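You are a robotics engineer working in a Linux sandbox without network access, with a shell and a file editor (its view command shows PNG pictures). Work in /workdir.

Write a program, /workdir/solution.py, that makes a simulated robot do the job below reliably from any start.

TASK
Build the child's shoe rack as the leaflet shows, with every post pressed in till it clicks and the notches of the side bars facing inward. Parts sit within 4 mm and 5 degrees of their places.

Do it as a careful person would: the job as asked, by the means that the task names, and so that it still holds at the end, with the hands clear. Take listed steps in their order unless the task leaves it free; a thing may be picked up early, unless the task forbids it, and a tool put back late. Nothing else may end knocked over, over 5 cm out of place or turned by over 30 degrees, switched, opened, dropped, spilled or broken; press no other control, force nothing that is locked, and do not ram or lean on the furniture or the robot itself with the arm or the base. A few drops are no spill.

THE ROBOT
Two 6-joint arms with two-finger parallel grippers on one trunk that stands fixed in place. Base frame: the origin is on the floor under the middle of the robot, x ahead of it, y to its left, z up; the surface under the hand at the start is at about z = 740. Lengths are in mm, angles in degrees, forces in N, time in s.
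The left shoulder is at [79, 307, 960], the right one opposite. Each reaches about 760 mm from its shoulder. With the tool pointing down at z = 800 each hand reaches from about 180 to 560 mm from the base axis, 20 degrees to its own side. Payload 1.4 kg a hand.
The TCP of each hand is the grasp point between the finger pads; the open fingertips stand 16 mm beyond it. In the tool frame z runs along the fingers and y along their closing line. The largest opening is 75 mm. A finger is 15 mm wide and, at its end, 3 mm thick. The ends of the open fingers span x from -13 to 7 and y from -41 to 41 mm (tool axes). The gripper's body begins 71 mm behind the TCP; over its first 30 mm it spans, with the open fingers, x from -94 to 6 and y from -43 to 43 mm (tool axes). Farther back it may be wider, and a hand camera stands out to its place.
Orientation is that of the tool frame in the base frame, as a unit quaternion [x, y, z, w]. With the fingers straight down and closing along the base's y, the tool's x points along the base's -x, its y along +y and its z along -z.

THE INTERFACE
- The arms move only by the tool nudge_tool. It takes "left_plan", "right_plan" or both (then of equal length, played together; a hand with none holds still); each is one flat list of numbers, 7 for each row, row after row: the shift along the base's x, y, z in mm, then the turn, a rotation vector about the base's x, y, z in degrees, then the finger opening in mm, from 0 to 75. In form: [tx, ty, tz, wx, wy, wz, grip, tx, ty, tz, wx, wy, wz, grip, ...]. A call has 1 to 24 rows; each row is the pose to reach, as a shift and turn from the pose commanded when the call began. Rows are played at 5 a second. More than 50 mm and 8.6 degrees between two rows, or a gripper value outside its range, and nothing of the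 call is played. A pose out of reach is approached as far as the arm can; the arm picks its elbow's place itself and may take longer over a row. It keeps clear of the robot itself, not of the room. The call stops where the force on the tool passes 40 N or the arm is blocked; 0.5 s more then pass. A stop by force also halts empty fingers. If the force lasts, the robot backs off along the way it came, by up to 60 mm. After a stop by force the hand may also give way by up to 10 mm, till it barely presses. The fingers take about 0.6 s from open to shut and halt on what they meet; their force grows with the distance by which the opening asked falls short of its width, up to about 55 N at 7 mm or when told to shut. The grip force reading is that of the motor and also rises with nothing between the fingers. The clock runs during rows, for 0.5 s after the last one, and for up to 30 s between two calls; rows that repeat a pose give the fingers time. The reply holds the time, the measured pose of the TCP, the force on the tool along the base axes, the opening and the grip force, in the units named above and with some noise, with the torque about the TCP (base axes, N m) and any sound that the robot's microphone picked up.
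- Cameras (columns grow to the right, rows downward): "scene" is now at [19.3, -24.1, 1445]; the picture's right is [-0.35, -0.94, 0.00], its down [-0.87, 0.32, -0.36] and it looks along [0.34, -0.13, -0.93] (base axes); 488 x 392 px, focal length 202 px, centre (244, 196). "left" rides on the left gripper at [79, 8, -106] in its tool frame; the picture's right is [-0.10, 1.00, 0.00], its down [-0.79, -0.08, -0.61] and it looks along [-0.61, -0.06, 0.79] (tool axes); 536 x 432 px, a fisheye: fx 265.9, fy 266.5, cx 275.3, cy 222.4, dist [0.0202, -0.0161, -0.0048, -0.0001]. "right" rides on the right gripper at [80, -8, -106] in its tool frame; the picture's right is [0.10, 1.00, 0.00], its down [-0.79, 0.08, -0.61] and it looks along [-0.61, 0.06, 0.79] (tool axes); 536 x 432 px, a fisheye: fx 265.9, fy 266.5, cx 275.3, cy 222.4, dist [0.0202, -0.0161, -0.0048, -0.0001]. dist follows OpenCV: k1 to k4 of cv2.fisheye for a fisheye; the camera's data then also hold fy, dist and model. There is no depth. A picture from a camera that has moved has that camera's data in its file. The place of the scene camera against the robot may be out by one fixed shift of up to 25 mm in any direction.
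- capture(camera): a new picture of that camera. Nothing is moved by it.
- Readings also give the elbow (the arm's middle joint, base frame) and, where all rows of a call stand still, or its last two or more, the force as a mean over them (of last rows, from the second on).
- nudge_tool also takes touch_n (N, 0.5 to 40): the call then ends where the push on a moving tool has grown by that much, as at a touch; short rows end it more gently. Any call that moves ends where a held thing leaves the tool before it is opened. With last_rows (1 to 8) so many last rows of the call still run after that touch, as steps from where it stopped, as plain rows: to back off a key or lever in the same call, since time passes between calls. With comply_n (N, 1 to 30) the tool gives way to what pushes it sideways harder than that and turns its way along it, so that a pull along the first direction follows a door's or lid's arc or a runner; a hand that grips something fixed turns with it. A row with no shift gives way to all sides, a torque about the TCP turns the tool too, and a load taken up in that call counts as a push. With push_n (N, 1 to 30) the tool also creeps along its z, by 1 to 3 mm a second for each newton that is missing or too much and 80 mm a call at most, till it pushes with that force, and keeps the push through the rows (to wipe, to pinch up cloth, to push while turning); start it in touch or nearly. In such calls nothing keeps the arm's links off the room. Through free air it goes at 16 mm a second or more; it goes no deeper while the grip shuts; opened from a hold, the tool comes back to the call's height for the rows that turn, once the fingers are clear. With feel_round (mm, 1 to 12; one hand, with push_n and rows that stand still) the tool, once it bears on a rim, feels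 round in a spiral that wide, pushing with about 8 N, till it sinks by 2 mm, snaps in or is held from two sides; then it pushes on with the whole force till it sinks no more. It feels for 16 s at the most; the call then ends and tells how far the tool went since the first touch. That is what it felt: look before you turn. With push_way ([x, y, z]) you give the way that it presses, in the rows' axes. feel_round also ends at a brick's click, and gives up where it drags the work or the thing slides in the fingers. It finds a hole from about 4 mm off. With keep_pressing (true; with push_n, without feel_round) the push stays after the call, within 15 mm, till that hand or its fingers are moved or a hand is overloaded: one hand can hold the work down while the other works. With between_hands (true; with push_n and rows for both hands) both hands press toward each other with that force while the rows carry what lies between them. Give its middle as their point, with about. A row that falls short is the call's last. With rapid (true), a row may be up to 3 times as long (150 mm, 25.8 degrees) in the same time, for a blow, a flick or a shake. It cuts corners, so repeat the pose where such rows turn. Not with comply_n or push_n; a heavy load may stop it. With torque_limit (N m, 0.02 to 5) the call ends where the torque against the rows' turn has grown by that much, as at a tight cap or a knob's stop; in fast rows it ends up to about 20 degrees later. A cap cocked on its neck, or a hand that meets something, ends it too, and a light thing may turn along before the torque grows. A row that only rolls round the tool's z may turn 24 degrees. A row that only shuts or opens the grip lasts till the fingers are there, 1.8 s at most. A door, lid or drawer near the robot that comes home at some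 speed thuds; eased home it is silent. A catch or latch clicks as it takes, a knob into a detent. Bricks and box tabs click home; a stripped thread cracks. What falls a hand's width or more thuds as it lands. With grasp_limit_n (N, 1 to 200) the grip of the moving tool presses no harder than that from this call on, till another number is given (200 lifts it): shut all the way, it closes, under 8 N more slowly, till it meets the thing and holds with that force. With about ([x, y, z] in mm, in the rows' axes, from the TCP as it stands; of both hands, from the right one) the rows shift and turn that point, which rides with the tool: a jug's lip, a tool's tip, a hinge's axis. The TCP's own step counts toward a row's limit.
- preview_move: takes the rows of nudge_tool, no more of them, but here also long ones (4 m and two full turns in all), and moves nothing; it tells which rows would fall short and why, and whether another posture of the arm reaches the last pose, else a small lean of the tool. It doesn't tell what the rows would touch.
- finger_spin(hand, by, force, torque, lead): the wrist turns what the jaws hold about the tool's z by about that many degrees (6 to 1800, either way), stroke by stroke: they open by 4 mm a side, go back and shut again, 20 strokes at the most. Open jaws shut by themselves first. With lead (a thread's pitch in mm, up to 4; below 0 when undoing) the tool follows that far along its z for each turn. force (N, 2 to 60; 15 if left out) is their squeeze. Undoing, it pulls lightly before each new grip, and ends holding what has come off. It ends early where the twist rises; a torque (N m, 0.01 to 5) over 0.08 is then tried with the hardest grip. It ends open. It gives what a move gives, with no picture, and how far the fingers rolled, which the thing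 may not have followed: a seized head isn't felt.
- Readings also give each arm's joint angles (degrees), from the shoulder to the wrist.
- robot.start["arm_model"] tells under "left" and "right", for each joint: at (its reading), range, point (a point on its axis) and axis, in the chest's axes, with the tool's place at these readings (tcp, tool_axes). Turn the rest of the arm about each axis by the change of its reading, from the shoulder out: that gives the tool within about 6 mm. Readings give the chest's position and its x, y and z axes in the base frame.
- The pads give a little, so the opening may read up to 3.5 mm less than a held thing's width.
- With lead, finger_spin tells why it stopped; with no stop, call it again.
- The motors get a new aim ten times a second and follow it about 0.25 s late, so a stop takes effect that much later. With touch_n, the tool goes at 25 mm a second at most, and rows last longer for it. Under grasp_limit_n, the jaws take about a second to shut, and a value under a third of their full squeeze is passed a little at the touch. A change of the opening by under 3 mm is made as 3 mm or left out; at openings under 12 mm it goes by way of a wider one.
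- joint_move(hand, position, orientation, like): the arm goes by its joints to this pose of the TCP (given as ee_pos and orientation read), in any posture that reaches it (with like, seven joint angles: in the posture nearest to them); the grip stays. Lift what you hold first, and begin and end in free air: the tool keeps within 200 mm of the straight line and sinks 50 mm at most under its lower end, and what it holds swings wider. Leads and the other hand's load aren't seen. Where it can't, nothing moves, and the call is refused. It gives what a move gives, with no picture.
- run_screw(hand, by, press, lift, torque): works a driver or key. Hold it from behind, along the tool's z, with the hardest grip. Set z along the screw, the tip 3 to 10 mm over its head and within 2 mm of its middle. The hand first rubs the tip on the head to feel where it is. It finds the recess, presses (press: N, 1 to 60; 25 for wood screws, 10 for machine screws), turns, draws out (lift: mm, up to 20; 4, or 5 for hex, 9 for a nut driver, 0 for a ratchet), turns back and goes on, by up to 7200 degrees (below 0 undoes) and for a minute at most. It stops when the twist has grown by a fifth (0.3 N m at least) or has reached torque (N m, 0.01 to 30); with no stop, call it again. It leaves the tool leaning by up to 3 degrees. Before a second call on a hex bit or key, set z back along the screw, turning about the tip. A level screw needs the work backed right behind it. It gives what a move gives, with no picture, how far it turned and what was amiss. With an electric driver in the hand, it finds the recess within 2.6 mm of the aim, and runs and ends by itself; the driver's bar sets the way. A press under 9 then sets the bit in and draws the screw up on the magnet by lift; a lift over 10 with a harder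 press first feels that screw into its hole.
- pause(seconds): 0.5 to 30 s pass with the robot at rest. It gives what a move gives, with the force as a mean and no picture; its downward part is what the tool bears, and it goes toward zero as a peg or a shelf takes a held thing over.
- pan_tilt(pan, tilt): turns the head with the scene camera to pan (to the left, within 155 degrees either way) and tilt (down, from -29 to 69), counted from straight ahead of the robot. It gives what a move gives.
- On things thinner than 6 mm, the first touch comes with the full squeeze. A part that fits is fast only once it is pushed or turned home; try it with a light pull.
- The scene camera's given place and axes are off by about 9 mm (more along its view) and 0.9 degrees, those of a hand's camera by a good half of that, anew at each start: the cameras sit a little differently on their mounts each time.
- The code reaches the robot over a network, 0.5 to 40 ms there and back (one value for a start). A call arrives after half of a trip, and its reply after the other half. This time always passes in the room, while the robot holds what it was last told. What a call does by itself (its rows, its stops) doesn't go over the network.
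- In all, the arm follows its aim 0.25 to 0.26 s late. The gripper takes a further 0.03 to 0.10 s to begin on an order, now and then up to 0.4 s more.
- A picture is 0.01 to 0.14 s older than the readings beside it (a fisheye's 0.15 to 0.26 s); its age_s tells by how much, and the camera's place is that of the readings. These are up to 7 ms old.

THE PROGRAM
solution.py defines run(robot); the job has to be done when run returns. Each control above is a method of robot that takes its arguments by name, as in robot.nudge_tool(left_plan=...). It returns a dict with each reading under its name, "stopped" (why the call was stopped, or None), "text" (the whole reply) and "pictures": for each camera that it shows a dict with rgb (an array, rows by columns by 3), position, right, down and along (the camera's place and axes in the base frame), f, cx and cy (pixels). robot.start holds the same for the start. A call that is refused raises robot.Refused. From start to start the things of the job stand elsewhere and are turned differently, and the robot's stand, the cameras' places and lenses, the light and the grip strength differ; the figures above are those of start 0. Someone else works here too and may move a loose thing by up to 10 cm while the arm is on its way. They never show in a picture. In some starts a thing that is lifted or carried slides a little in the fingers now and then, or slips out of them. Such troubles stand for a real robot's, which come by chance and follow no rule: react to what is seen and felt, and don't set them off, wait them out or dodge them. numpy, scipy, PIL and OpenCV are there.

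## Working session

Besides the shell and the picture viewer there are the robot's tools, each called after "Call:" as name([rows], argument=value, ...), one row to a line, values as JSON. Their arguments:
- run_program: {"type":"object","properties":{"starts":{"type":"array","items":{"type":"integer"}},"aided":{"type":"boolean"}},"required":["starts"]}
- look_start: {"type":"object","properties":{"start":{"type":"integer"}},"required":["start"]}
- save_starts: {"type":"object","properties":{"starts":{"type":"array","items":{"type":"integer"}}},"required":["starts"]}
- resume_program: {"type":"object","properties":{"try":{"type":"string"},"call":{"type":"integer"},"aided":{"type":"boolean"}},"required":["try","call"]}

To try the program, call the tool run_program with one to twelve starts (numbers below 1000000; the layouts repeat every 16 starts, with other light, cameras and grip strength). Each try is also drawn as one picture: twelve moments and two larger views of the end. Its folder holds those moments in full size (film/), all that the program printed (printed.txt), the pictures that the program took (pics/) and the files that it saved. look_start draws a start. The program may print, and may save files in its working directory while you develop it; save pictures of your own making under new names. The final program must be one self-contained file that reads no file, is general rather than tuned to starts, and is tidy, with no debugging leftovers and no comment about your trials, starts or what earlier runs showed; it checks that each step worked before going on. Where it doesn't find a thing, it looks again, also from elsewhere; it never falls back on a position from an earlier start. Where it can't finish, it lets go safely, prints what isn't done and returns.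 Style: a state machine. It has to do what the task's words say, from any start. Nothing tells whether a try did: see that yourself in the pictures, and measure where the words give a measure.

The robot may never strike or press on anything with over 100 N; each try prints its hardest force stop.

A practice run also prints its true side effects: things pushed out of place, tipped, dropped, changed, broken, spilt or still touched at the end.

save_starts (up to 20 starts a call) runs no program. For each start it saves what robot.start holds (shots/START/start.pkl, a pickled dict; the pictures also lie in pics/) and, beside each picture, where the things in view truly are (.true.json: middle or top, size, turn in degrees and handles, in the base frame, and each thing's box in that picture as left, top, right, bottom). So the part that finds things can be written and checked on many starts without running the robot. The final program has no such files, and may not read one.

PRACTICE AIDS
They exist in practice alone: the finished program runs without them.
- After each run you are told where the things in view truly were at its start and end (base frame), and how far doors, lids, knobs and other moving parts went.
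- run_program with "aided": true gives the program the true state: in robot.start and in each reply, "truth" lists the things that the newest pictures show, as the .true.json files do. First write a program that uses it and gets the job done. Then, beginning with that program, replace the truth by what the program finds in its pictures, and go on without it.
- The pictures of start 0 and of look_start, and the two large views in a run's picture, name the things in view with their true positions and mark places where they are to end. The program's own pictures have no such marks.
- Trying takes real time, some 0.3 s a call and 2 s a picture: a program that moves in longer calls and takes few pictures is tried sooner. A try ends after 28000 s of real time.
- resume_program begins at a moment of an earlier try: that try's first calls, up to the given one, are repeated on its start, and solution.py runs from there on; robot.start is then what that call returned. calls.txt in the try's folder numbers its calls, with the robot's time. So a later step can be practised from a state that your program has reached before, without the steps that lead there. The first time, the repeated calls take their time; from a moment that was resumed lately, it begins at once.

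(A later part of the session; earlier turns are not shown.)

```bash
cd /workdir; sed -n 1,420p src/d_sight.py
```

```text
# ---------------------------------------------------------------- pictures

def stand_out(rgb, colour):
    """A number for each pixel that is high on things of the colour and low round them."""
    r, g, b = rgb[..., 0], rgb[..., 1], rgb[..., 2]
    if colour == "teal":
        return 0.9 * np.log(np.maximum(g - r, 0) + 25)
    if colour == "orange":
        return 0.9 * np.log(np.maximum(r - g, 0) + 25)
    if colour == "wood":
        return 0.7 * np.log(np.maximum(r - b, 0) + 30) + 0.3 * np.log(g + 20)
    if colour == "silver":
        return np.log(np.minimum(r, 0.5 * (r + b)) + 20)
    return 2.5 * np.log((b + 20) / (r + 20)) - 5 * np.maximum(np.log((g + 20) / (r + 20)) - 0.05, 0)


def sample(image, uv):
    flat = uv.astype(np.float32).reshape(len(uv), -1, 2)
    values = cv2.remap(image, flat[..., 0], flat[..., 1], cv2.INTER_LINEAR, borderMode=cv2.BORDER_REPLICATE)
    return values.reshape(uv.shape[:-1] + image.shape[2:])


class View:
    """One picture with its lens. Points are given in the camera's axes."""

    def __init__(self, name, picture):
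        self.name, self.rgb = name, picture["rgb"].astype(np.float32)
        self.focal = np.array([picture["f"], picture.get("fy", picture["f"])])
        self.centre = np.array([picture["cx"], picture["cy"]]) - 0.5
        self.bend = np.r_[picture["dist"][::-1], 1] if picture.get("model") == "fisheye" else None
        axes = np.array([picture["right"], picture["down"], picture["along"]]).T
        self.given = pose(Rotation.from_matrix(axes).as_matrix(), picture["position"])
        self.open = np.zeros(self.rgb.shape[:2], np.uint8)
        self.open[5:-5, 5:-5] = 1
        self.signals = {}

    def pixels(self, P):
        if self.bend is None:
            return P[..., :2] / np.maximum(P[..., 2:], 1e-3) * self.focal + self.centre
        radius = norm(P[..., :2]) + 1e-9
        angle = np.arctan2(radius, P[..., 2])
        bent = angle * np.polyval(self.bend, np.minimum(angle ** 2, 1.6))
        return P[..., :2] * (bent / radius)[..., None] * self.focal + self.centre

    def cover(self, mask, points, grow):
        """Clears the mask where the hull of the points is seen."""
        hull = cv2.convexHull(np.clip(self.pixels(points), -2000, 2000).astype(np.int32))
        cv2.fillConvexPoly(mask, hull, 0)
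        cv2.polylines(mask, [hull], True, 0, 2 * grow)

    def cover_hand(self, mount, opening):
        """Leaves out the rim of the fisheye and what the camera's own gripper hides."""
        rows, columns = np.indices(self.open.shape)
        self.open[(np.hypot(columns - self.centre[0], rows - self.centre[1]) > 262) | (rows > self.centre[1] + 72)] = 0
        for side, (a, b) in itertools.product((-1, 1), zip(FINGER, FINGER[1:])):
            corners = [(x, side * (opening / 2 + y), z) for z, thickness, _, back in (a, b)
                       for x in (back, FINGER_FRONT) for y in (0, thickness)]
            self.cover(self.open, apply(inv(mount), corners), 5)

    def shows(self, P, mask=None):
        mask = self.open if mask is None else mask
        uv = np.clip(self.pixels(P) + 0.5, 0, np.array(mask.shape[::-1]) - 1).astype(int)
        return mask[uv[..., 1], uv[..., 0]] > 0

    def signal(self, colour):
        if colour not in self.signals:
            self.signals[colour] = cv2.GaussianBlur(stand_out(self.rgb, colour), (0, 0), 1.0)
        return self.signals[colour]

    def slopes(self):
        """How the three colours change to the right and downward."""
        image = cv2.GaussianBlur(np.log(self.rgb + 25), (0, 0), 0.8)
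        return cv2.Sobel(image, -1, 1, 0) / 8, cv2.Sobel(image, -1, 0, 1) / 8

    def contrast(self, uv, normal, colour):
        """How well the picture bears out an outline at these pixels."""
        inside, outside = (sample(self.signal(colour), uv + k * normal) for k in (-2.5, 2.5))
        return np.clip(inside - outside, -0.1, 0.5)

    def linearise(self, X, points, out):
        """For outline points of a thing at X: pixels, outward normals, and how the pixels move with its twist."""
        P, R = apply(X, points), X[:3, :3]
        uv = self.pixels(P)
        shift = np.stack([(self.pixels(P + 0.01 * axis) - uv) / 0.01 for axis in R.T], -1)
        moves = np.concatenate([shift, np.cross(points[:, None], shift)], -1)
        along = (shift @ np.cross(out, points - inv(X)[:3, 3])[..., None])[..., 0]
        normal = unit(along[:, ::-1] * [1, -1])
        normal *= np.sign(np.sum(normal * (shift @ out[..., None])[..., 0], 1))[:, None]
        return uv, normal, moves

    def edges(self, uv, normal, colour, reach, faint):
        """How far out along each normal the colour ends, and whether it does so within reach; some edges may be faint."""
        def profile(offsets):
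            line = uv[:, None] + offsets[..., None] * normal[:, None]
            return sum(sample(self.rgb, line + k * normal[:, None, ::-1] * [1, -1]) for k in (-1, 0, 1)) / 3
        steps = np.arange(-reach.max() - 3, reach.max() + 6, 0.5)
        fall = -2 * gaussian_filter1d(stand_out(profile(steps[None]), colour), 1.6, axis=1, order=1)
        peak = (fall >= maximum_filter(fall, (1, 3))) & (np.abs(steps) <= reach[:, None]) & (fall > 0.08 - 0.05 * faint[:, None])
        merit = np.minimum(fall, 0.25) * np.exp(-0.5 * (steps / reach[:, None]) ** 2) + 0.2 * fall
        best = np.argmax(np.where(peak, merit, -9), 1)
        offset = steps[best]
        near = profile(offset[:, None] + np.arange(-2, 2.1, 0.5))
        step = near[:, :1] - near[:, -1:]
        inside = np.sum((near - near[:, -1:]) * step, 2) / (np.sum(step ** 2, 2) + 1e-3)
        return offset + np.clip(np.clip(inside, -0.2, 1.2).sum(1) / 2 - 2.25, -1, 1), peak.any(1)

    def rod_sides(self, X, points, side, doubt):
        """How far a rod is off to the side at its first and last points in view, how well it shows, and mm per pixel.

        A glossy rod may be lighter or darker than what is behind it; but it has two sharp edges, and is even all along.
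        """
        def pixel_step(way):
            return self.pixels(apply(X, axis + way / 2)) - self.pixels(apply(X, axis - way / 2))
        axis, radius = points * UP, np.abs(points[0] @ side)
        pixel = 1 / np.median(norm(pixel_step(side)))
        step = max(pixel / 4, 0.2)
        reach = int(min(3 * np.sqrt(doubt.diagonal().max()) + pixel, 25) / step)
        middle, half = reach + int((radius + 6 * pixel) / step), round(radius / step)
        strip = self.pixels(apply(X, axis[:, None] + np.arange(-middle, middle + 1)[:, None] * step * side))
        (dx, dy), tangent = (sample(slope, strip) for slope in self.slopes), unit(pixel_step(UP))[:, None]
        across, along = norm(dx * tangent[..., 1:] - dy * tangent[..., :1]), norm(dx * tangent[..., :1] + dy * tangent[..., 1:])
        sharp = np.maximum(across - gaussian_filter1d(across, 2 * pixel / step, axis=1), 0)
        edge = gaussian_filter1d(sharp / (sharp + 0.03), pixel / step / 2, axis=1)
        uneven = uniform_filter1d(along / (along + 0.06), max(1, int((2 * radius - 3 * pixel) / step)), axis=1)
        shifts = np.stack(np.meshgrid(*[np.arange(-reach, reach + 1)] * 2), -1).reshape(-1, 2)
        oddness = np.sum(shifts @ np.linalg.inv(doubt) * shifts, 1) * step ** 2
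        shifts, oddness = shifts[oddness < 12], oddness[oddness < 12]
        share = (points[:, 2] - points[:, 2].min()) / np.ptp(points[:, 2])
        rows, columns = np.arange(len(points)), middle + np.round(shifts @ [1 - share, share]).astype(int)
        inward = [np.sign(points @ side).astype(int) * (half - round(k * pixel / step)) for k in (0, 0.5, 1)]
        score = np.max([edge[rows, columns + k].mean(1) for k in inward], 0) - uneven[rows, columns].mean(1) / 4
        best = np.argmax(score - 0.025 * oddness)
        return shifts[best] * step, score[best], pixel

    def rod_end(self, X, rim, reach):
        """How far along its z a rod's end is from this rim; NaN if it isn't clear within so many mm.

        Whatever the rod mirrors, it looks alike all along; so the first sharp change on the way out is its end.
        """
        way = np.sign(rim[0, 2]) * UP
        pixel = 1 / norm(np.diff(self.pixels(apply(X, [rim[0], rim[0] + way])), axis=0))[0]
        reach = min(2 + reach / pixel, 25)
        steps = np.arange(-reach - 10, reach + 3, 0.25)
        lines = apply(X, rim[:, None] + (pixel * steps[:, None] - BEVEL) * way)
        change = gaussian_filter1d(np.log(sample(self.rgb, self.pixels(lines)) + 20), 3, axis=1, order=1)
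        change = np.mean(np.tanh(10 * norm(change)), 0)
        sharp = (change >= maximum_filter(change, 9)) & (change > max(0.2, 0.35 * change.max()))
        first = steps[np.argmax(sharp)]
        clear = sharp.any() and abs(first) <= reach and pixel < 2 and self.shows(lines).mean() > 0.9
        return first * pixel * way[2] if clear else np.nan


class Fit:
    """A thing's pose in a camera's axes, what the picture tells about it, and the share of its outline that was met."""

    def __init__(self, X, information, slope, share, count):
        self.pose, self.information, self.slope, self.share, self.count = X, information, slope, share, count


class Sight:
    """Lays the outlines of the things over the edges in a picture, and finds things that are not known."""

    def __init__(self, belief):
        self.belief = belief
        self.random = np.random.default_rng(0)

    def view(self, name, picture):
        view = View(name, picture)
        if name in HANDS:
            view.cover_hand(self.belief.mounts[name], self.belief.opening[name])
        else:
            self.belief.head_at(view.given)
        return view

    def surroundings(self, name, but=(), camera=None):
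        """The arms and the things that may stand in the way, in the camera's axes."""
        back = inv(self.belief.camera(name) if camera is None else camera)
        things = [(t.kind, back @ self.belief.where(t)) for t in self.belief.known() if t not in but]
        arms = np.vstack([self.belief.arm(hand) for hand in HANDS if hand != name])
        return things, moved_balls(back, arms) + [0, 0, 0, 3]

    @staticmethod
    def unhidden(points, beside, colour, things, arms):
        """Which points are in plain view, with nothing of like colour behind the points beside them.

        But what lies on the shelf stands out by the shadow that it casts.
        """
        rays, far = unit(np.vstack([points, beside])), np.tile(norm(points), 2)
        outer = np.arange(len(rays)) >= len(points)
        depth = cast_balls(arms, np.zeros(3), rays).min(1)
        bad = (depth < far) | (outer & np.isfinite(depth) & (colour == "black"))
        for kind, X in things:
            eye, turned_rays = inv(X)[:3, 3], rays @ X[:3, :3]
            near = np.flatnonzero(np.isfinite(cast_balls(kind.shape.ball[None] + [0, 0, 0, 4], eye, turned_rays)))
            if len(near):
                depth = kind.shape.cast(eye, turned_rays[near])
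                alike = np.isfinite(depth) & (kind.colour == colour)
                if kind is SHELF:
                    alike &= np.any(np.abs(eye + turned_rays[near] * far[near, None] - 41 * UP) > [145, 75, 23], 1)
                if colour == "black":
                    alike |= kind.shape.shows_hole(eye, turned_rays[near])
                bad[near] |= (depth < far[near] - 0.5) | (outer[near] & alike)
        return ~bad.reshape(2, -1).any(0)

    def outline(self, view, kind, X, surroundings):
        points, out = kind.shape.outline(inv(X)[:3, 3], view.focal[0])
        P = apply(X, points)
        pixel = out @ X[:3, :3].T * norm(P)[:, None] / view.focal[0]
        keep = np.flatnonzero(view.shows(P))
        keep = keep[self.unhidden((P - pixel)[keep], (P + 3 * pixel)[keep], kind.colour, *surroundings)]
        return points[keep], out[keep]

    def search(self, view, kind, X, doubt, points, out):
        """Tries poses within the doubt for the best contrast across the outline.

        First come tries at random, far and wide and then near by; then tries along each of the thing's axes.
        """
        def scattered(width):
            width = width * (sizes > 0.8)
            return width * self.random.uniform(-1, 1, (int(np.clip(np.prod(np.maximum(1, width * sizes)), 40, 12000)), 6))
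        every = max(1, len(points) // 100)
        uv, normal, moves = view.linearise(X, points[::every], out[::every])
        root = np.linalg.cholesky(doubt)
        _, sizes, ways = np.linalg.svd((normal[:, None] @ moves)[:, 0] @ root / np.sqrt(len(uv)), full_matrices=False)
        if sizes[0] < 1.2:
            return X
        twists, near, best = ways @ root.T, np.minimum(1, 2.5 / sizes), np.zeros(6)
        slides = np.vstack([np.outer(np.linspace(-4, 4, 41), way) for way in unit(np.linalg.inv(twists)[:3])])
        for steps in (scattered(2.8), scattered(near), slides, scattered(near)):
            tries = best + np.vstack([np.zeros(6), steps])
            there = uv + (tries @ twists @ moves.reshape(-1, 6).T).reshape(len(tries), -1, 2)
            best = tries[np.argmax(view.contrast(there, normal, kind.colour).mean(1) - 0.002 * np.sum(tries ** 2, 1))]
        return X @ twist(best @ twists)

    def fit(self, view, kind, start, doubt, surroundings, own=False):
        """The pose near start at which the outline meets the picture's edges; None if too little of it is in view.

        Three more unknowns tell how much wider it looks than it is. A hand sees its own load only roughly, end on.
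        A rod goes by its shading, but a post that lies on the table by its hue. Glare may eat into a bar on the
        window's side, so its outline tells little about depth.
        """
        doubt = doubt + spread(0.05, 0.02)
        points, out = self.outline(view, kind, start, surroundings)
        if len(points) < 12:
            return None
        if kind is RAIL or kind is POST and (self.belief.camera(view.name) @ start)[2, 3] > TABLE + 40:
            return self.fit_rod(view, kind, start, doubt, points, not own)
        X = self.search(view, kind, start, doubt, points, out)
        prior, H = np.diag(np.repeat([0.0, 3.0], [6, 3])), None
        prior[:6, :6] = np.linalg.inv(doubt)
        for _ in range(3):
            points, out = self.outline(view, kind, X, surroundings)
            if len(points) < 12:
                return None
            uv, normal, moves = view.linearise(X, points, out)
            J = np.c_[(normal[:, None] @ moves)[:, 0], np.ones(len(uv)), (uv - uv.mean(0)) / norm(uv.std(0))]
            unsure = np.linalg.inv(prior + (J.T @ J / len(J) if H is None else H / 20))
            reach = np.clip(1.5 + 1.5 * np.sqrt(np.sum(J @ unsure * J, 1)), 2, 18)
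            faint = self.before_shelf(view, apply(X, points)) if kind is MIDDLE_BAR else np.zeros(len(uv))
            offset, found = view.edges(uv, normal, kind.colour, reach, faint)
            lit = (out @ (self.belief.camera(view.name) @ X)[0, :3] > 0.6) & (kind in BARS)
            glare = lit & (sample(view.rgb, uv + (offset[:, None] + 2) * normal).min(1) > 190)
            x, away = np.zeros(9), np.r_[local(start, X), 0, 0, 0]
            for scale in (2, 1, 0.5, 0, 0):
                residual = offset - J @ x
                weight = (found & ~glare) * 4 * min(1, 80 / len(uv)) / (1 + (residual / (0.7 + scale * reach / 3)) ** 2) ** 2
                H = J.T @ (weight[:, None] * J)
                x = np.linalg.solve(H + prior, J.T @ (weight * offset) - prior @ away)
            X = X @ twist(x[:6])
        residual = offset - J @ x
        information = H[:6, :6] - H[:6, 6:] @ np.linalg.solve((H + prior)[6:, 6:], H[6:, :6])
        floor = spread(1.2, 4) if own else spread(0.2, 0.4 / norm(np.ptp(points, axis=0)) / DEG)
        ray = points.mean(0) - inv(X)[:3, 3]
        if kind in BARS:
            floor[:3, :3] += np.outer(ray, ray) * 0.015 ** 2
            floor[3:, 3:] += (np.eye(3) - np.outer(unit(ray), unit(ray))) * (2.5 * DEG) ** 2
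        floor = carried(floor, at(*points.mean(0)), np.eye(4)) * max(1, norm(ray) / view.focal[0]) ** 2
        blunt = np.linalg.inv(np.eye(6) + information @ floor)
        share = np.mean(found & (np.abs(residual) < 1.2))
        return Fit(X, blunt @ information, -blunt @ J[:, :6].T @ (weight * residual), share, len(J))

    @staticmethod
    def fit_rod(view, kind, X, doubt, points, ends):
        """Fits a rod by its sides, and by those ends whose faces don't mirror the light into the camera."""
        eye, rim = inv(X)[:3, 3], np.abs(points[:, 2]) >= kind.length / 2
        side, sides = unit(np.cross(UP, eye)), points[~rim]
        if len(sides) < 12:
            return None
        J = np.array([np.r_[side, np.cross(z * UP, side)] for z in (sides[:, 2].min(), sides[:, 2].max())])
        offsets, score, pixel = view.rod_sides(X, sides, side, J @ doubt @ J.T + 0.3 * np.eye(2))
        noise = np.full(2, (0.3 + 0.4 * pixel) * (1 + (kind is RAIL)) * max(1, 0.6 / max(score, 0.1)))

        def best_twist():
            return doubt @ J.T @ np.linalg.solve(J @ doubt @ J.T + np.diag(noise ** 2), offsets)
        aside = X @ twist(best_twist())
        for end in (points[rim & (points[:, 2] * way > 0)] for way in (-1, 1) if ends):
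            if len(end) > 2 and (kind is RAIL or np.sign(end[0, 2]) * eye[2] < kind.length / 2):
                square = unit(np.cross(side, end.mean(0) - eye))
                row = np.r_[square, np.cross(end.mean(0), square)]
                shift = view.rod_end(aside, end, 3 * np.sqrt(row @ doubt @ row) / abs(square[2]))
                if np.isfinite(shift):
                    offsets = np.r_[offsets, shift * square[2] + row @ local(X, aside)]
                    J, noise = np.vstack([J, row]), np.r_[noise, (0.5 + pixel) * (1 + (kind is RAIL)) + 0.3 * abs(shift)]
        x, weighted = best_twist(), J.T / noise ** 2
        return Fit(X @ twist(x), weighted @ J, -weighted @ (offsets - J @ x), score / 0.7, len(points))

    def fit_known(self, view, thing):
        """Fits a thing near where it is believed to be; if that goes poorly, allows for greater errors where it helps."""
        def attempt():
            X = inv(belief.camera(view.name)) @ belief.where(thing)
            doubt = belief.doubt(thing, belief.camera_moves(view.name))
            return self.fit(view, thing.kind, X, doubt, surroundings, thing.hand == view.name)
        belief, surroundings = self.belief, self.surroundings(view.name, [thing])
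        fit, narrow = attempt(), belief.P.copy()
        poor = 0.35 if thing.kind.round else 0.75
        if not fit or fit.count < 25 or fit.share > poor or thing.kind.round and thing.base or view.name in ("scene", thing.hand):
            return fit
        belief.jolt(view.name, 2.5)
        belief.unsettle(thing.base or thing, 2)
        wider = attempt()
        if wider and wider.share > 0.55 and wider.share * min(wider.count, fit.count) > (fit.share + 0.15) * fit.count:
            return wider
        belief.P = narrow
        return fit

    def follow(self, view, thing):
        """Refines a known thing's pose, and counts whether it was seen or missed.

        A rail in the air or in its notches mirrors too much to be of use.
        """
        belief = self.belief
        if thing.kind is RAIL and (thing.hand or thing.built):
            return None
        fit = self.fit_known(view, thing)
        if fit and fit.share > self.least_share(thing):
            belief.observe_thing(view.name, thing, fit)
            thing.seen, thing.misses = thing.seen + 1, 0
            if thing.kind in BARS and thing.odds[0] < thing.odds[1:].max() + 2:
                self.tell_flip(view, thing, fit.pose)
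        elif fit and fit.count > (90 if thing.kind is SHELF else 25) and (fit.share < 0.35 or thing.misses):
            thing.misses += 1
        return fit

    @staticmethod
    def least_share(thing):
        """How much of its outline a thing has to show. A shelf that is off by one slat still shows over half of it."""
        return max(0.5, 0.78 - 0.02 * thing.misses) if thing.kind is SHELF and thing.misses else 0.5

    def follow_all(self, view, things):
        """Follows the things, the largest in the picture first and rods last, since the first steady the camera's pose."""
        back = inv(self.belief.camera(view.name))

        def prominence(thing):
            P = apply(back @ self.belief.where(thing), thing.kind.shape.points)
            size = np.sum(view.shows(P) * thing.kind.shape.step / norm(P))
            return not thing.kind.round, size * (0.3 if thing.kind in STORES else 1)
        return {thing: self.follow(view, thing) for thing in sorted(things, key=prominence, reverse=True)}

    def follow_known(self, view):
        """Follows all things. Where several are missed at once, it is the arm that is not where it was believed to be."""
        belief = self.belief
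        misses = {thing: thing.misses for thing in belief.known()}
        fits = self.follow_all(view, misses)
        missed = [t.misses > misses[t] for t, fit in fits.items() if fit and not (t.base or t.hand or t.kind.round)]
        if sum(missed) > 1 and np.mean(missed) >= 0.5:
            belief.distrust(view.name)
            for thing in misses:
                thing.misses = misses[thing]
            self.follow_all(view, misses)

    def tell_flip(self, view, bar, X):
        """Weighs where a bar's notches are, by which way round its faces best explain the shading on the side in view."""
        across, along = np.mgrid[-8:8.1:1, -52:52.1:1.3].reshape(2, -1)
        x, _, z = inv(X)[:3, 3] - 21 * UP
        x, z = (across, 11.5 * np.sign(z)) if abs(z) > abs(x) / 2 else (8 * np.sign(x), 1.4 * across)
        P = apply(X, np.stack(np.broadcast_arrays(x, along, 21 + z), -1))
        P = P[view.shows(P)]
        P = P[self.unhidden(P, P, None, *self.surroundings(view.name, [bar]))]
        if len(P) < 500:
            return
        shade, left_over = np.log(sample(view.rgb, view.pixels(P)[None])[0].max(1) + 20), []
        for T in X @ np.array(FLIPS):
            eye, rays = inv(T)[:3, 3], unit(P) @ T[:3, :3]
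            hit = eye + rays * np.minimum(bar.kind.shape.cast(eye, rays), 1e4)[:, None]
            face = np.select([norm(hit) > 200, np.abs(hit[:, 2] - 21.05) > 12.6, np.abs(hit[:, 0]) > 9.1,
                              np.abs(hit[:, 2] - 19) < 0.1, np.abs(hit[:, 0] + 6) < 0.1], range(5), 5)
            means = np.bincount(face, shade) / np.maximum(np.bincount(face), 1)
            left_over.append(np.log(np.mean((shade - means[face]) ** 2) + 0.001) + 0.7 * np.mean(face > 2))
        self.belief.weigh_flips(bar, -np.array(left_over) * len(P) / len(along))

    def vote_on_rail(self, view, rail, T):
        """For each half of a rail at T: above nil if its edges show there, below if they show better elsewhere or not at all."""
        X, votes = inv(self.belief.camera(view.name)) @ T, []
        eye, close = inv(X)[:3, 3], np.array([[2, 1.6], [1.6, 2]])
        points, side = RAIL.shape.outline(eye, view.focal[0])[0], unit(np.cross(UP, eye))
        points = points[view.shows(apply(X, points))]
        points = points[self.unhidden(apply(X, points), apply(X, points), None, *self.surroundings(view.name, [rail]))]
        for way in (1, -1):
            half = points[np.abs(way * points[:, 2] - 93) < 53]
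            if len(half) < 12 or np.ptp(half[:, 2]) < 50:
                votes.append(0)
                continue
            lever = 0.5 + way * np.array([half[:, 2].min(), half[:, 2].max()]) / RAIL.length
            here, anywhere = (view.rod_sides(X, half, side, close + k * np.outer(lever, lever))[1] for k in (0, 100))
            votes.append(np.clip(here - max(0.38, anywhere - 0.08), -0.16, 0.08))
        return votes

    def from_above(self, view, height, xs, ys):
        """Pixels of a level grid over the table, and its points in the camera's axes."""
        grid = np.stack(np.meshgrid(xs, ys, [TABLE + height], indexing="ij"), -1)[:, :, 0]
        P = apply(inv(self.belief.camera(view.name)), grid)
        return view.pixels(P), P

    def bare(self, view, thing):
        """Mask of the pixels that no other thing and no arm accounts for.

        A bar also stands out on things of other colours; a lost bar or post may lie on the shelf.
        """
        mask, (things, arms) = view.open.copy(), self.surroundings(view.name, self.belief.group(thing))
```

```bash
cd /workdir; sed -n 420,660p src/d_sight.py; cat src/c_belief.py | sed -n 1,222p
```

```text
        mask, (things, arms) = view.open.copy(), self.surroundings(view.name, self.belief.group(thing))
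        for kind, X in things:
            points = apply(X, kind.shape.points)
            shows_on = thing.kind in BARS and kind.colour not in (thing.kind.colour, "wood")
            shows_on |= kind is SHELF and thing.searches > 0 and thing.kind in (POST, *BARS)
            if view.shows(points).any() and not shows_on:
                view.cover(mask, points, 2)
        for x, y, z, r in arms[arms[:, 2] > arms[:, 3]]:
            view.cover(mask, apply(aligned(UP, unit([x, y, z])), RING * r) + [x, y, z], 1)
        return mask

    def before_shelf(self, view, P):
        """Which points have the shelf behind them."""
        X = inv(self.belief.shelf.pose) @ self.belief.camera(view.name)
        return np.isfinite(SHELF.shape.cast(X[:3, 3], unit(P) @ X[:3, :3].T))

    def candidates(self, view, thing, depths, level):
        """Places and headings at a level at which a blob of the thing's colour and size lies, the clearest first."""
        kind = thing.kind
        cell = 2.5 if kind.round else 4.0
        xs, ys = np.arange(*depths, cell), np.arange(-700, 700, cell)
        uv, P = self.from_above(view, level + (12 if kind.round else 24), xs, ys)
        usable = view.shows(P, self.bare(view, thing)) & (norm(P) < (1100 if view.name == "scene" else 520))
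        if usable.sum() < 500:
            return []
        values = sample(view.signal(kind.colour), uv)
        slats = np.zeros_like(usable)
        if kind in (MIDDLE_BAR, POST):
            slats[usable] = self.before_shelf(view, P[usable])
        for ground in filter(np.any, (usable & ~slats, slats)):
            values[ground] -= np.median(values[ground])
        values = np.clip(values, -0.2, 0.8) * usable.astype(np.float32)
        offsets = np.arange(-int(kind.shape.ball[3] / cell) - 6, 1) * cell
        offsets = np.stack(np.meshgrid(*[np.r_[offsets, -offsets[-2::-1]]] * 2, indexing="ij"), -1)
        headings, responses, hidden = np.arange(0, 180, 2 if kind is RAIL else 5), [], []
        for angle in headings:
            plan = offsets @ turn("z", angle)[:2, :2]
            beyond = np.min([(np.abs(plan - box[:2]) - box[2:]).max(2) for box in kind.footprint], 0)
            inner, ring = (part / part.sum() for part in (beyond < 0, np.abs(beyond - 9) < 5))
            responses.append(cv2.filter2D(values, -1, inner - ring, borderType=cv2.BORDER_CONSTANT))
            hidden.append(cv2.filter2D(np.float32(~usable), -1, inner) if kind in BARS else 0 * values)
        merits = np.array(responses) * (1 + np.minimum(hidden, 0.6))
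        best, which = merits.max(0), merits.argmax(0)
        peaks = np.argwhere((best == maximum_filter(best, int(44 / cell))) & (best > 0.17))
        return [at(xs[i], ys[j], TABLE + level) @ turn("z", headings[which[i, j]])
                for i, j in sorted(peaks, key=lambda p: -best[tuple(p)])[:8]]

    def propped(self, thing, frame, camera):
        """A frame on the table, raised toward the camera and tipped so that a part along its x rests on what lies there."""
        along = np.repeat(np.linspace(-0.5, 0.5, 31) * thing.kind.length, 2)
        points, sky = apply(frame, np.c_[along, np.tile([-9, 9], 31), 0 * along]), frame[:3, 3] + 5000 * UP
        heights = np.zeros(len(points))
        for other in self.belief.known():
            if not (other.hand or other.built or other.kind is POST or other is thing):
                depth = other.kind.shape.cast(apply(inv(other.pose), sky), unit(points - sky) @ other.pose[:3, :3])
                heights = np.maximum(heights, norm(points - sky) - depth)
        slopes = np.linspace(-0.4, 0.4, 41)
        lifts = (heights - np.outer(slopes, along)).max(1)
        toward = camera[:3, 3] - frame[:3, 3]
        return shifted(frame, lifts.min() * toward / toward[2]) @ turn("y", -slopes[lifts.argmin()] / DEG)

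    def locate(self, view, thing, flat):
        """The best fit of the thing, lying in any of its ways, near a place: score, fit, resting pose and its doubt."""
        belief, kind, fits = self.belief, thing.kind, []
        back, unsteady = inv(belief.camera(view.name)), spread([0, 0, 6], [6, 4, 0])
        others, arms = self.surroundings(view.name, belief.group(thing))
        riders = [(rider.kind, back @ flat @ inv(thing.pose) @ rider.pose) for rider in belief.group(thing)[1:]]
        surroundings, beds = (others + riders, arms), [(flat, 0)]
        if flat[2, 3] > TABLE:
            beds = [(flat, 2 * unsteady)] * bool(np.all(np.abs(apply(inv(belief.shelf.pose), flat[:3, 3])[:2]) < [165, 60]))
        elif kind.width and (frame := self.propped(thing, flat, inv(back)))[2, 3] > TABLE + 2:
            beds.append((frame, unsteady))
        for rest, (frame, rocking) in itertools.product(kind.rests, beds):
            A = adjoint(inv(frame @ rest)) @ belief.camera_moves(view.name)
            doubt = np.linalg.inv(np.linalg.inv(A @ belief.P @ A.T) + np.linalg.inv(spread(4, 1)))
            T, flaw = frame @ rest, 0.08 * (rest is not kind.rests[0]) + 0.04 * (frame is not flat)
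            near, far = (carried(self.lying_doubt(kind, mm) + rocking, frame, T) for mm in (10, 40))
            fit = self.fit(view, kind, back @ T, doubt + near, surroundings)
            if fit and kind is RAIL:
                along, blemish = self.slide(view, fit.pose)
                T, flaw, far = T @ along, flaw + blemish, near
                fit = self.fit(view, kind, fit.pose @ along, spread(1.5, 0.3), surroundings)
            if fit and fit.count > 30 and self.is_plausible(view, kind, fit.pose) and not self.taken(thing, inv(back) @ fit.pose):
                fits.append((fit.share - flaw, fit, T, far))
            if fits and fits[-1][0] > 0.85:
                break
        return max(fits, key=lambda f: f[0], default=(0,))

    def is_plausible(self, view, kind, X):
        """Whether a find has both ends in view and the right hue; a post is not a gap, nor a stretch of something longer."""
        if kind is POST:
            hue = sample(view.signal(kind.colour), view.pixels(apply(X, np.outer([-72, -46, 46, 72], UP))))
            flanks = np.linspace(-50, 50, 21)[:, None, None] * UP + np.outer([-6, 6], unit(np.cross(UP, inv(X)[:3, 3])))
            red, green, _ = np.log(sample(view.rgb, view.pixels(apply(X, flanks))) + 10).T
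            teal = green - red > np.interp(green, np.log([150, 210]), [0.2, 0.04])
            if min(hue[1] - hue[0], hue[2] - hue[3]) < 0.15 or teal.mean() > 0.2:
                return False
        if kind in BARS:
            P = apply(X, np.linspace(*kind.ends, 60))
            clear = ~self.before_shelf(view, P) | (kind is TOP_BAR)
            red, green, _ = np.log(sample(view.rgb, view.pixels(P[None]))[0, clear] + 10).T
            has_hue = (green - red if kind.colour == "teal" else red - green - 0.12) > 0.2
            if clear.sum() < 8 or has_hue.mean() < (0.35 if clear.all() else 0.7):
                return False
        return view.shows(apply(X, kind.ends)).all()

    @staticmethod
    def slide(view, X):
        """The shift of a rail along itself to the ends of its bright line; and how far gaps or blurred ends speak against it."""
        z, length = np.arange(-300, 301), int(RAIL.length)
        lines = apply(X, z[:, None, None] * UP + np.outer([0, -10, 10], unit(np.cross(UP, inv(X)[:3, 3]))))
        values, shown = sample(view.signal("silver"), view.pixels(lines)), view.shows(lines[:, 0])
        ridge = (np.clip(values[:, 0] - values[:, 1:].mean(1), 0, 0.4) - 0.15) * shown
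        rise = 8 * gaussian_filter1d(values[:, 0], 2.5, order=1) * shown
        ends = np.clip([rise[:-length], -rise[length:]], 0, 0.6)
        best = np.argmax(np.convolve(ridge, np.ones(length + 1), "valid") / 20 + ends.sum(0))
        broken = np.mean(ridge[best:best + length] < -0.08) > 0.1
        return at(0, 0, z[best] + length / 2), 0.18 * broken + (ends[:, best].max() < 0.3)

    @staticmethod
    def lying_doubt(kind, mm):
        height = 2 if kind.round else 0.2
        return spread([mm, mm, height], [0.1, 0.08 * height + 0.1, min(8, 0.8 * mm / kind.length / DEG)])

    def discover(self, view, depths):
        """Looks, between two values of x, for the things that have no pose or have twice not been found at it."""
        belief = self.belief
        for kind in [SHELF] if view.name == "scene" else [SHELF, *BARS, BLOCK, HOLDER, POST, RAIL]:
            store = next((t for t in belief.of(*STORES) if STORES[t.kind][0] is kind), None)
            if store and store.pose is None:
                continue
            if store:
                self.restock(view, store)
            missing = [t for t in belief.of(kind) if t.pose is None
                       or (t.misses > 1 and not (t.base or t.hand or kind in STORES))]
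            if not missing:
                continue
            deepest = depths[1] - (20 if kind in BARS else 50)
            may_lie_on_rails = kind is TOP_BAR and missing[0].searches and any(rail.built for rail in belief.of(RAIL))
            finds = [self.locate(view, missing[0], place) for level in ([0, RAIL_MIDDLE + 3] if may_lie_on_rails else [0])
                     for place in self.candidates(view, missing[0], depths, level) if place[0, 3] < deepest]
            least = 0.65 - 0.05 * min(missing[0].searches, 2) * (kind in BARS) if kind.width else self.least_share(missing[0])
            for _, fit, T, doubt in sorted((f for f in finds if f[0] > least), key=lambda f: -f[0]):
                if not missing or self.taken(missing[0], belief.camera(view.name) @ fit.pose):
                    continue
                thing = missing[0]
                belief.put(thing, T, doubt)
                belief.observe_thing(view.name, thing, fit)
                may_be_inverted = kind is MIDDLE_BAR and (thing.searches or T[2, 2] < 0.7)
                thing.odds = np.array([9.0, 9, 0, 0]) * (not may_be_inverted)
                if kind not in STORES or self.stock(view, thing):
                    self.follow_all(view, belief.group(missing.pop(0)))

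    def shows_in(self, view, part, T):
        """The share of a part's outline that the picture shows at T; None if too little would be in view."""
        X = inv(self.belief.camera(view.name)) @ T
        fit = self.fit(view, part.kind, X, spread(1, 0.3), self.surroundings(view.name, [part]))
        return fit.share if fit and fit.count > 20 else None

    def stock(self, view, store):
        """Fills the post block or the rail holder; where the picture doesn't show the parts, it was something else."""
        belief, (kind, slots, doubt) = self.belief, STORES[store.kind]
        for part, slot in zip(belief.of(kind), slots):
            belief.put(part, store.pose @ slot, doubt, store)
        shares = [share for part in belief.of(kind) if (share := self.shows_in(view, part, part.pose)) is not None]
        if len(shares) < 4 or np.median(shares) < 0.45:
            for thing in belief.group(store):
                belief.lose(thing)
        return store.pose is not None

    def restock(self, view, store):
        """Looks for missing posts or rails in the free places of their store. A post seen there is not lying about."""
        kind, slots, doubt = STORES[store.kind]
        for T in store.pose @ np.array(slots):
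            astray = [t for t in self.belief.of(kind) if t.pose is None or kind is POST and not (t.base or t.hand)]
            part = min(astray, key=lambda t: t.pose is not None, default=None)
            if part and not self.taken(part, T, store) and (self.shows_in(view, part, T) or 0) > 0.7:
                self.belief.put(part, T, doubt, store)

    def taken(self, thing, T, but=None):
        """Whether another thing already fills the place."""
        points = apply(T, thing.kind.balls[:, :3])
        return any(np.mean(t.kind.solid.distance(apply(inv(self.belief.where(t)), points)) < 4) > 0.15
                   for t in self.belief.known() if t is not but and t not in self.belief.group(thing))

    def back_of_table(self, view):
        """Where the window begins, and how far to the left the leaflet goes that leans against it."""
        def step(lines, places):
            profile = np.ma.median(lines, 0)
            profile = np.interp(np.arange(len(places)), np.flatnonzero(~np.ma.getmaskarray(profile)), profile.compressed())
            rise = gaussian_filter1d(profile, 2.0, order=1)
            return places[np.argmax(rise >= 0.6 * rise.max()) + 2]
        x, y = self.belief.shelf.pose[:2, 3]
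        xs, ys = np.arange(x + 110, x + 340, 2.5), np.arange(y - 330, y + 600, 2.5)
        uv, P = self.from_above(view, 0, xs, ys)
        mask, back = np.ones_like(view.open), inv(self.belief.camera(view.name))
        for thing in self.belief.known():
            view.cover(mask, apply(back @ thing.pose, thing.kind.shape.points), 1)
        light = np.ma.masked_array(sample(view.signal("silver"), uv), ~view.shows(P, mask))
        window = step(light[:, ys > y + 150].T, xs)
        strip = light[(xs > window - LEAFLET_LEAN) & (xs < window - 15)]
        return np.array([window, step(strip[:, ys < y + 130][:, ::-1], ys[ys < y + 130][::-1])])

    def find_fingers(self, hand, views):
        """Measures how the camera sits on its hand from the open fingers, which stay put in all its pictures."""
        view, edges = views[0], finger_edges()
        images = [cv2.GaussianBlur(np.sqrt(v.rgb + 10), (0, 0), 0.8) for v in views]
        slopes = [(cv2.Sobel(image, -1, 1, 0) / 8, cv2.Sobel(image, -1, 0, 1) / 8) for image in images]

        def strength(uv, normal, used):
            return np.mean([np.minimum(norm(sample(dx, uv) * normal[..., :1] + sample(dy, uv) * normal[..., 1:]), 0.8)
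                            for dx, dy in used], 0)
        points, tangents = edges.reshape(-1, 3), np.gradient(edges, axis=1).reshape(-1, 3)
        start = inv(MOUNTS[hand])
        out = unit(np.cross(tangents, points - MOUNTS[hand][:3, 3]))
        normal = view.linearise(start, points, out)[1]
        shifts = np.array(list(itertools.product(np.arange(-9, 9.1, 0.9), np.arange(-9, 9.1, 0.9), range(-20, 21, 2))))
        uv = view.pixels(apply(start, points[::3]) + shifts[:, None])
        X = shifted(start, shifts[np.minimum(strength(uv, normal[::3], slopes[:3]), 0.45).mean(1).argmax()])
        for reach in (3, 2.5, 2, 1.5, 1.5):
            uv, normal, moves = view.linearise(X, points, out)
            steps = np.arange(-reach, reach + 0.01, 0.125)
            profile = strength(uv[:, None] + steps[:, None] * normal[:, None], normal[:, None], slopes)
            offset = steps[profile.argmax(1)]
            weight = (np.abs(offset) < reach) * (profile.max(1) > 0.2) / (1 + (3 * offset / reach) ** 2)
            J = (normal[:, None] @ moves)[:, 0] @ adjoint(inv(X))
            H, prior = J.T @ (weight[:, None] * J), np.linalg.inv(spread(10, 0.35))
            x = np.linalg.solve(H + prior, J.T @ (weight * offset) + prior @ local(inv(start), inv(X)))
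            X = twist(x) @ X
        if weight.mean() > 0.3:
            blunt = np.linalg.inv(np.eye(6) + H @ spread(np.array([1.2, 1.2, 2.5]) / len(views) ** 1.5, 0.1))
            mount = pose(turn("z", FINGER_SKEW[hand])[:3, :3] @ X[:3, :3].T, inv(X)[:3, 3])
            self.belief.observe_mount(hand, mount, blunt @ H, blunt @ J.T @ (weight * (offset - J @ x)))
        return weight.mean() > 0.3
# ---------------------------------------------------------------- what is believed about the arms and the things

class Thing:
    """One thing of the kit. Its pose is None while it is not found, and counts from the tool while it is held."""

    def __init__(self, kind, slot):
        self.kind, self.slot = kind, slot
        self.pose = self.hand = self.base = None
        self.built = False
        self.odds = np.zeros(len(FLIPS))
        self.seen = self.misses = self.searches = 0
        self.last_seen = np.array([400.0, 300.0])


class Belief:
    """A Kalman filter over the errors of both arms' joints, the cameras' mounts and the poses of the things.

    A joint truly stands at its reading plus an offset, its play, its sag under the arm's weight and a slow drift.
    """

    PLAY = np.array([0.22, 0.16, 0.1, 0.08, 0.12, 0.1]) * DEG
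    SAG = np.array([0, 0.1, 0.1, 0.5, 0.5, 0]) * DEG
    USUAL_TORQUE = np.array([0, 7, 5.5, 0.5, 0, 0])
    DRIFT = np.array([0.12, 0.12, 0.15, 0.15, 0.15, 0.15]) * DEG

    def __init__(self, start):
        self.kin = {hand: Kinematics(start, hand) for hand in HANDS}
        self.joints = {"left": slice(0, 24), "right": slice(24, 48)}
        self.lenses = {"left": slice(48, 54), "right": slice(54, 60), "scene": slice(60, 66)}
        self.things = [Thing(kind, slice(66 + 6 * i, 72 + 6 * i)) for i, kind in enumerate(KIT)]
        self.shelf = self.things[0]
        self.size = self.things[-1].slot.stop
        self.P = np.zeros((self.size, self.size))
        self.errors = {hand: np.r_[np.zeros(6), self.PLAY, self.SAG, np.zeros(6)] for hand in HANDS}
        self.mounts = dict(MOUNTS, scene=np.eye(4))
        self.q, self.lean, self.opening = {}, {}, {}
        for hand in HANDS:
            deviations = np.r_[np.full(6, 1.8 * DEG), np.full(6, 0.06 * DEG), 0.7 * self.SAG, self.DRIFT]
            self.P[self.joints[hand], self.joints[hand]] = np.diag(deviations ** 2)
            self.P[self.lenses[hand], self.lenses[hand]] = spread([2.5, 2.5, 7], 0.35)

    def of(self, *kinds):
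        return [t for t in self.things if t.kind in kinds]

    def known(self):
        return [t for t in self.things if t.pose is not None]

    def held(self, hand):
        return next((t for t in self.things if t.hand == hand), None)

    def group(self, thing):
        """The thing and all that stands in it."""
        return [thing] + [t for t in self.known() if t.base is thing]

    # The arms.

    def moved(self, hand, q, lean, opening):
        """Takes new joint readings, and the side (-1 to 1) toward which each joint was last driven."""
        if hand in self.q:
            keep = np.exp(-norm(q - self.q[hand]) / (60 * DEG))
            drift = np.arange(self.size)[self.joints[hand]][18:]
            self.errors[hand][18:] *= keep
            self.P[drift] *= keep
            self.P[:, drift] *= keep
            self.P[drift, drift] += (1.02 - keep ** 2) * self.DRIFT ** 2 + (0.04 * DEG * (lean - self.lean[hand])) ** 2
        self.q[hand], self.lean[hand], self.opening[hand] = q, lean, opening

    def jolt(self, hand, size=1.0):
        """The arm is bent by a touch, or springs back from one."""
        drift = np.arange(self.size)[self.joints[hand]][18:]
        self.P[drift, drift] += (size * self.DRIFT) ** 2

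    def distrust(self, hand):
        offsets = np.arange(self.size)[self.joints[hand]][:6]
        self.P[offsets, offsets] += (0.8 * DEG) ** 2

    def head_at(self, T):
        slot = self.lenses["scene"]
        self.mounts["scene"], self.P[slot], self.P[:, slot] = T, 0, 0
        self.P[slot, slot] = spread(16, 0.7)

    def error_terms(self, hand, q, lean):
        sag = self.kin[hand].weight_torque(q) - self.USUAL_TORQUE
        return np.hstack([np.eye(6), np.diag(-lean), np.diag(sag), np.eye(6)])

    def joint_error(self, hand, q, lean):
        return self.error_terms(hand, q, lean) @ self.errors[hand]

    def angles(self, hand):
        return self.q[hand] + self.joint_error(hand, self.q[hand], self.lean[hand])

    def tool(self, hand):
        return self.kin[hand].forward(self.angles(hand))

    def arm(self, hand):
        return arm_balls(self.kin[hand], self.angles(hand), self.opening[hand])[0]

    # Poses, and how they move (as twists in the base frame) with the filter's state.

    def camera(self, name):
        return self.tool(name) @ self.mounts[name] if name in HANDS else self.mounts[name]

    def where(self, thing):
        return self.tool(thing.hand) @ thing.pose if thing.hand else thing.pose

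    def hand_moves(self, hand):
        moves = np.zeros((6, self.size))
        if hand in HANDS:
            terms = self.error_terms(hand, self.q[hand], self.lean[hand])
            moves[:, self.joints[hand]] = self.kin[hand].jacobian(self.angles(hand), np.zeros(3)) @ terms
        return moves

    def camera_moves(self, name):
        moves = self.hand_moves(name)
        moves[:, self.lenses[name]] = adjoint(self.camera(name))
        return moves

    def thing_moves(self, thing):
        moves = self.hand_moves(thing.hand)
        moves[:, thing.slot] = adjoint(self.where(thing))
        return moves

    def doubt(self, thing, moves):
        """Covariance of the thing's pose, in its own axes, against something that moves as given."""
        A = adjoint(inv(self.where(thing))) @ (self.thing_moves(thing) - moves)
        return A @ self.P @ A.T

    # Measurements.

    def observe(self, residual, information, slope):
        """Weighs in a cost r' H r / 2 + slope' r; residual() gives the twist r and its derivative by the state."""
        total = np.zeros(self.size)
        for _ in range(3):
            r, A = residual()
            PA = self.P @ A.T
            gain = PA @ np.linalg.inv(np.eye(6) + information @ A @ PA)
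            step = -gain @ (information @ (r - A @ total) + slope) - total
            total += step
            for hand in HANDS:
                self.errors[hand] += step[self.joints[hand]]
            for name, slot in self.lenses.items():
                self.mounts[name] = self.mounts[name] @ twist(step[slot])
            for thing in self.known():
                thing.pose = thing.pose @ twist(step[thing.slot])
            if np.abs(A @ step)[:3].max() < 1.5 and np.abs(A @ step)[3:].max() < 0.5 * DEG:
                break
        self.P -= gain @ information @ PA.T
        self.P = (self.P + self.P.T) / 2

    def observe_thing(self, name, thing, fit):
        def residual():
            T = self.where(thing)
            moves = self.thing_moves(thing) - self.camera_moves(name)
            return local(self.camera(name) @ fit.pose, T), adjoint(inv(T)) @ moves
        self.observe(residual, fit.information, fit.slope)

    def observe_mount(self, hand, mount, information, slope):
        self.observe(lambda: (local(mount, self.mounts[hand]), np.eye(self.size)[self.lenses[hand]]), information, slope)

    # Things that are moved.

    def derive(self, thing, A, noise):
        """From now on the thing's error is A times the state, plus noise."""
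        rows = A @ self.P
        self.P[thing.slot], self.P[:, thing.slot] = rows, rows.T
        self.P[thing.slot, thing.slot] = rows @ A.T + noise

    def put(self, thing, T, noise, base=None):
        """Sets a thing, with all that stands in it, down at T: by itself or fixed to a base."""
        riders = [(rider, inv(thing.pose) @ rider.pose) for rider in self.group(thing)[1:]]
        thing.pose, thing.hand, thing.base, thing.misses = T, None, base, 0
        moves = self.thing_moves(base) if base else np.zeros((6, self.size))
        self.derive(thing, adjoint(inv(T)) @ moves, noise)
        for rider, seat in riders:
            self.put(rider, T @ seat, SEATED, thing)

    def loosen(self, thing, frame, covariance):
        """The thing, with all that stands in it, may have moved by a twist in the axes of the frame."""
        A = np.zeros((self.size, 6))
        for member in self.group(thing):
            A[member.slot] = adjoint(inv(self.where(member)) @ frame)
        self.P += A @ covariance @ A.T

    def unsettle(self, thing, size=1.0):
        """Allows for a thing having slid: between the jaws if it is held, else on what it stands on."""
        if thing.hand:
            frame, doubt = self.tool(thing.hand), spread([3, 0.2, 3], [0.3, 3, 0.3])
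            doubt += carried(spread([0, 0, 4], 0), np.eye(4), frame)
        else:
            frame, doubt = at(*thing.pose[:3, 3]), spread([2, 2, 0.02], [0.01, 0.01, 150 / thing.kind.length])
        self.loosen(thing, frame, doubt * size ** 2)

    def hand_to(self, thing, hand):
        """The thing stays where it is, and rides with the hand (or, for None, with nothing) from now on."""
        T = self.where(thing)
        self.derive(thing, adjoint(inv(T)) @ (self.thing_moves(thing) - self.hand_moves(hand)), 0)
        thing.pose, thing.hand, thing.base = inv(self.tool(hand)) @ T if hand else T, hand, None

    def clamp(self, thing):
        """The jaws have centred the held thing and laid it against their faces."""
        R, y = thing.pose[:3, :3], np.array([0, 1.0, 0])
        if thing.kind.round:
            T = aligned(R[:, 2], unit(R[:, 2] * [1, 0, 1])) @ thing.pose
        else:
            face = R[:, 0] if abs(R[1, 0]) > abs(R[1, 2]) else R[:, 2]
            T = aligned(face, np.sign(face[1]) * y) @ thing.pose
        thing.pose = shifted(T, -y * apply(T, thing.kind.shape.ball[:3])[1])
        A = adjoint(thing.pose)
        free = np.linalg.solve(A, np.diag([1, 0, 1, 0, 1, 0]) @ A)
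        noise = carried(spread([1, 0.25, 1], [0.3, 1.5, 0.3]), np.eye(4), thing.pose)
        self.derive(thing, free @ np.eye(self.size)[thing.slot], noise)

    def weigh_flips(self, bar, evidence):
        """Adds to what speaks for each way in which a bar may be turned over, and takes the likeliest."""
        best = np.argmax(bar.odds + evidence)
        bar.odds, bar.pose = (bar.odds + evidence)[np.arange(len(FLIPS)) ^ best], bar.pose @ FLIPS[best]
        self.derive(bar, adjoint(FLIPS[best]) @ np.eye(self.size)[bar.slot], spread([0, 0, best // 2], 0))

    def lose(self, thing):
        thing.last_seen, thing.searches = self.where(thing)[:2, 3], 0
        thing.pose = thing.hand = thing.base = None
        thing.built, thing.misses = False, 0
```

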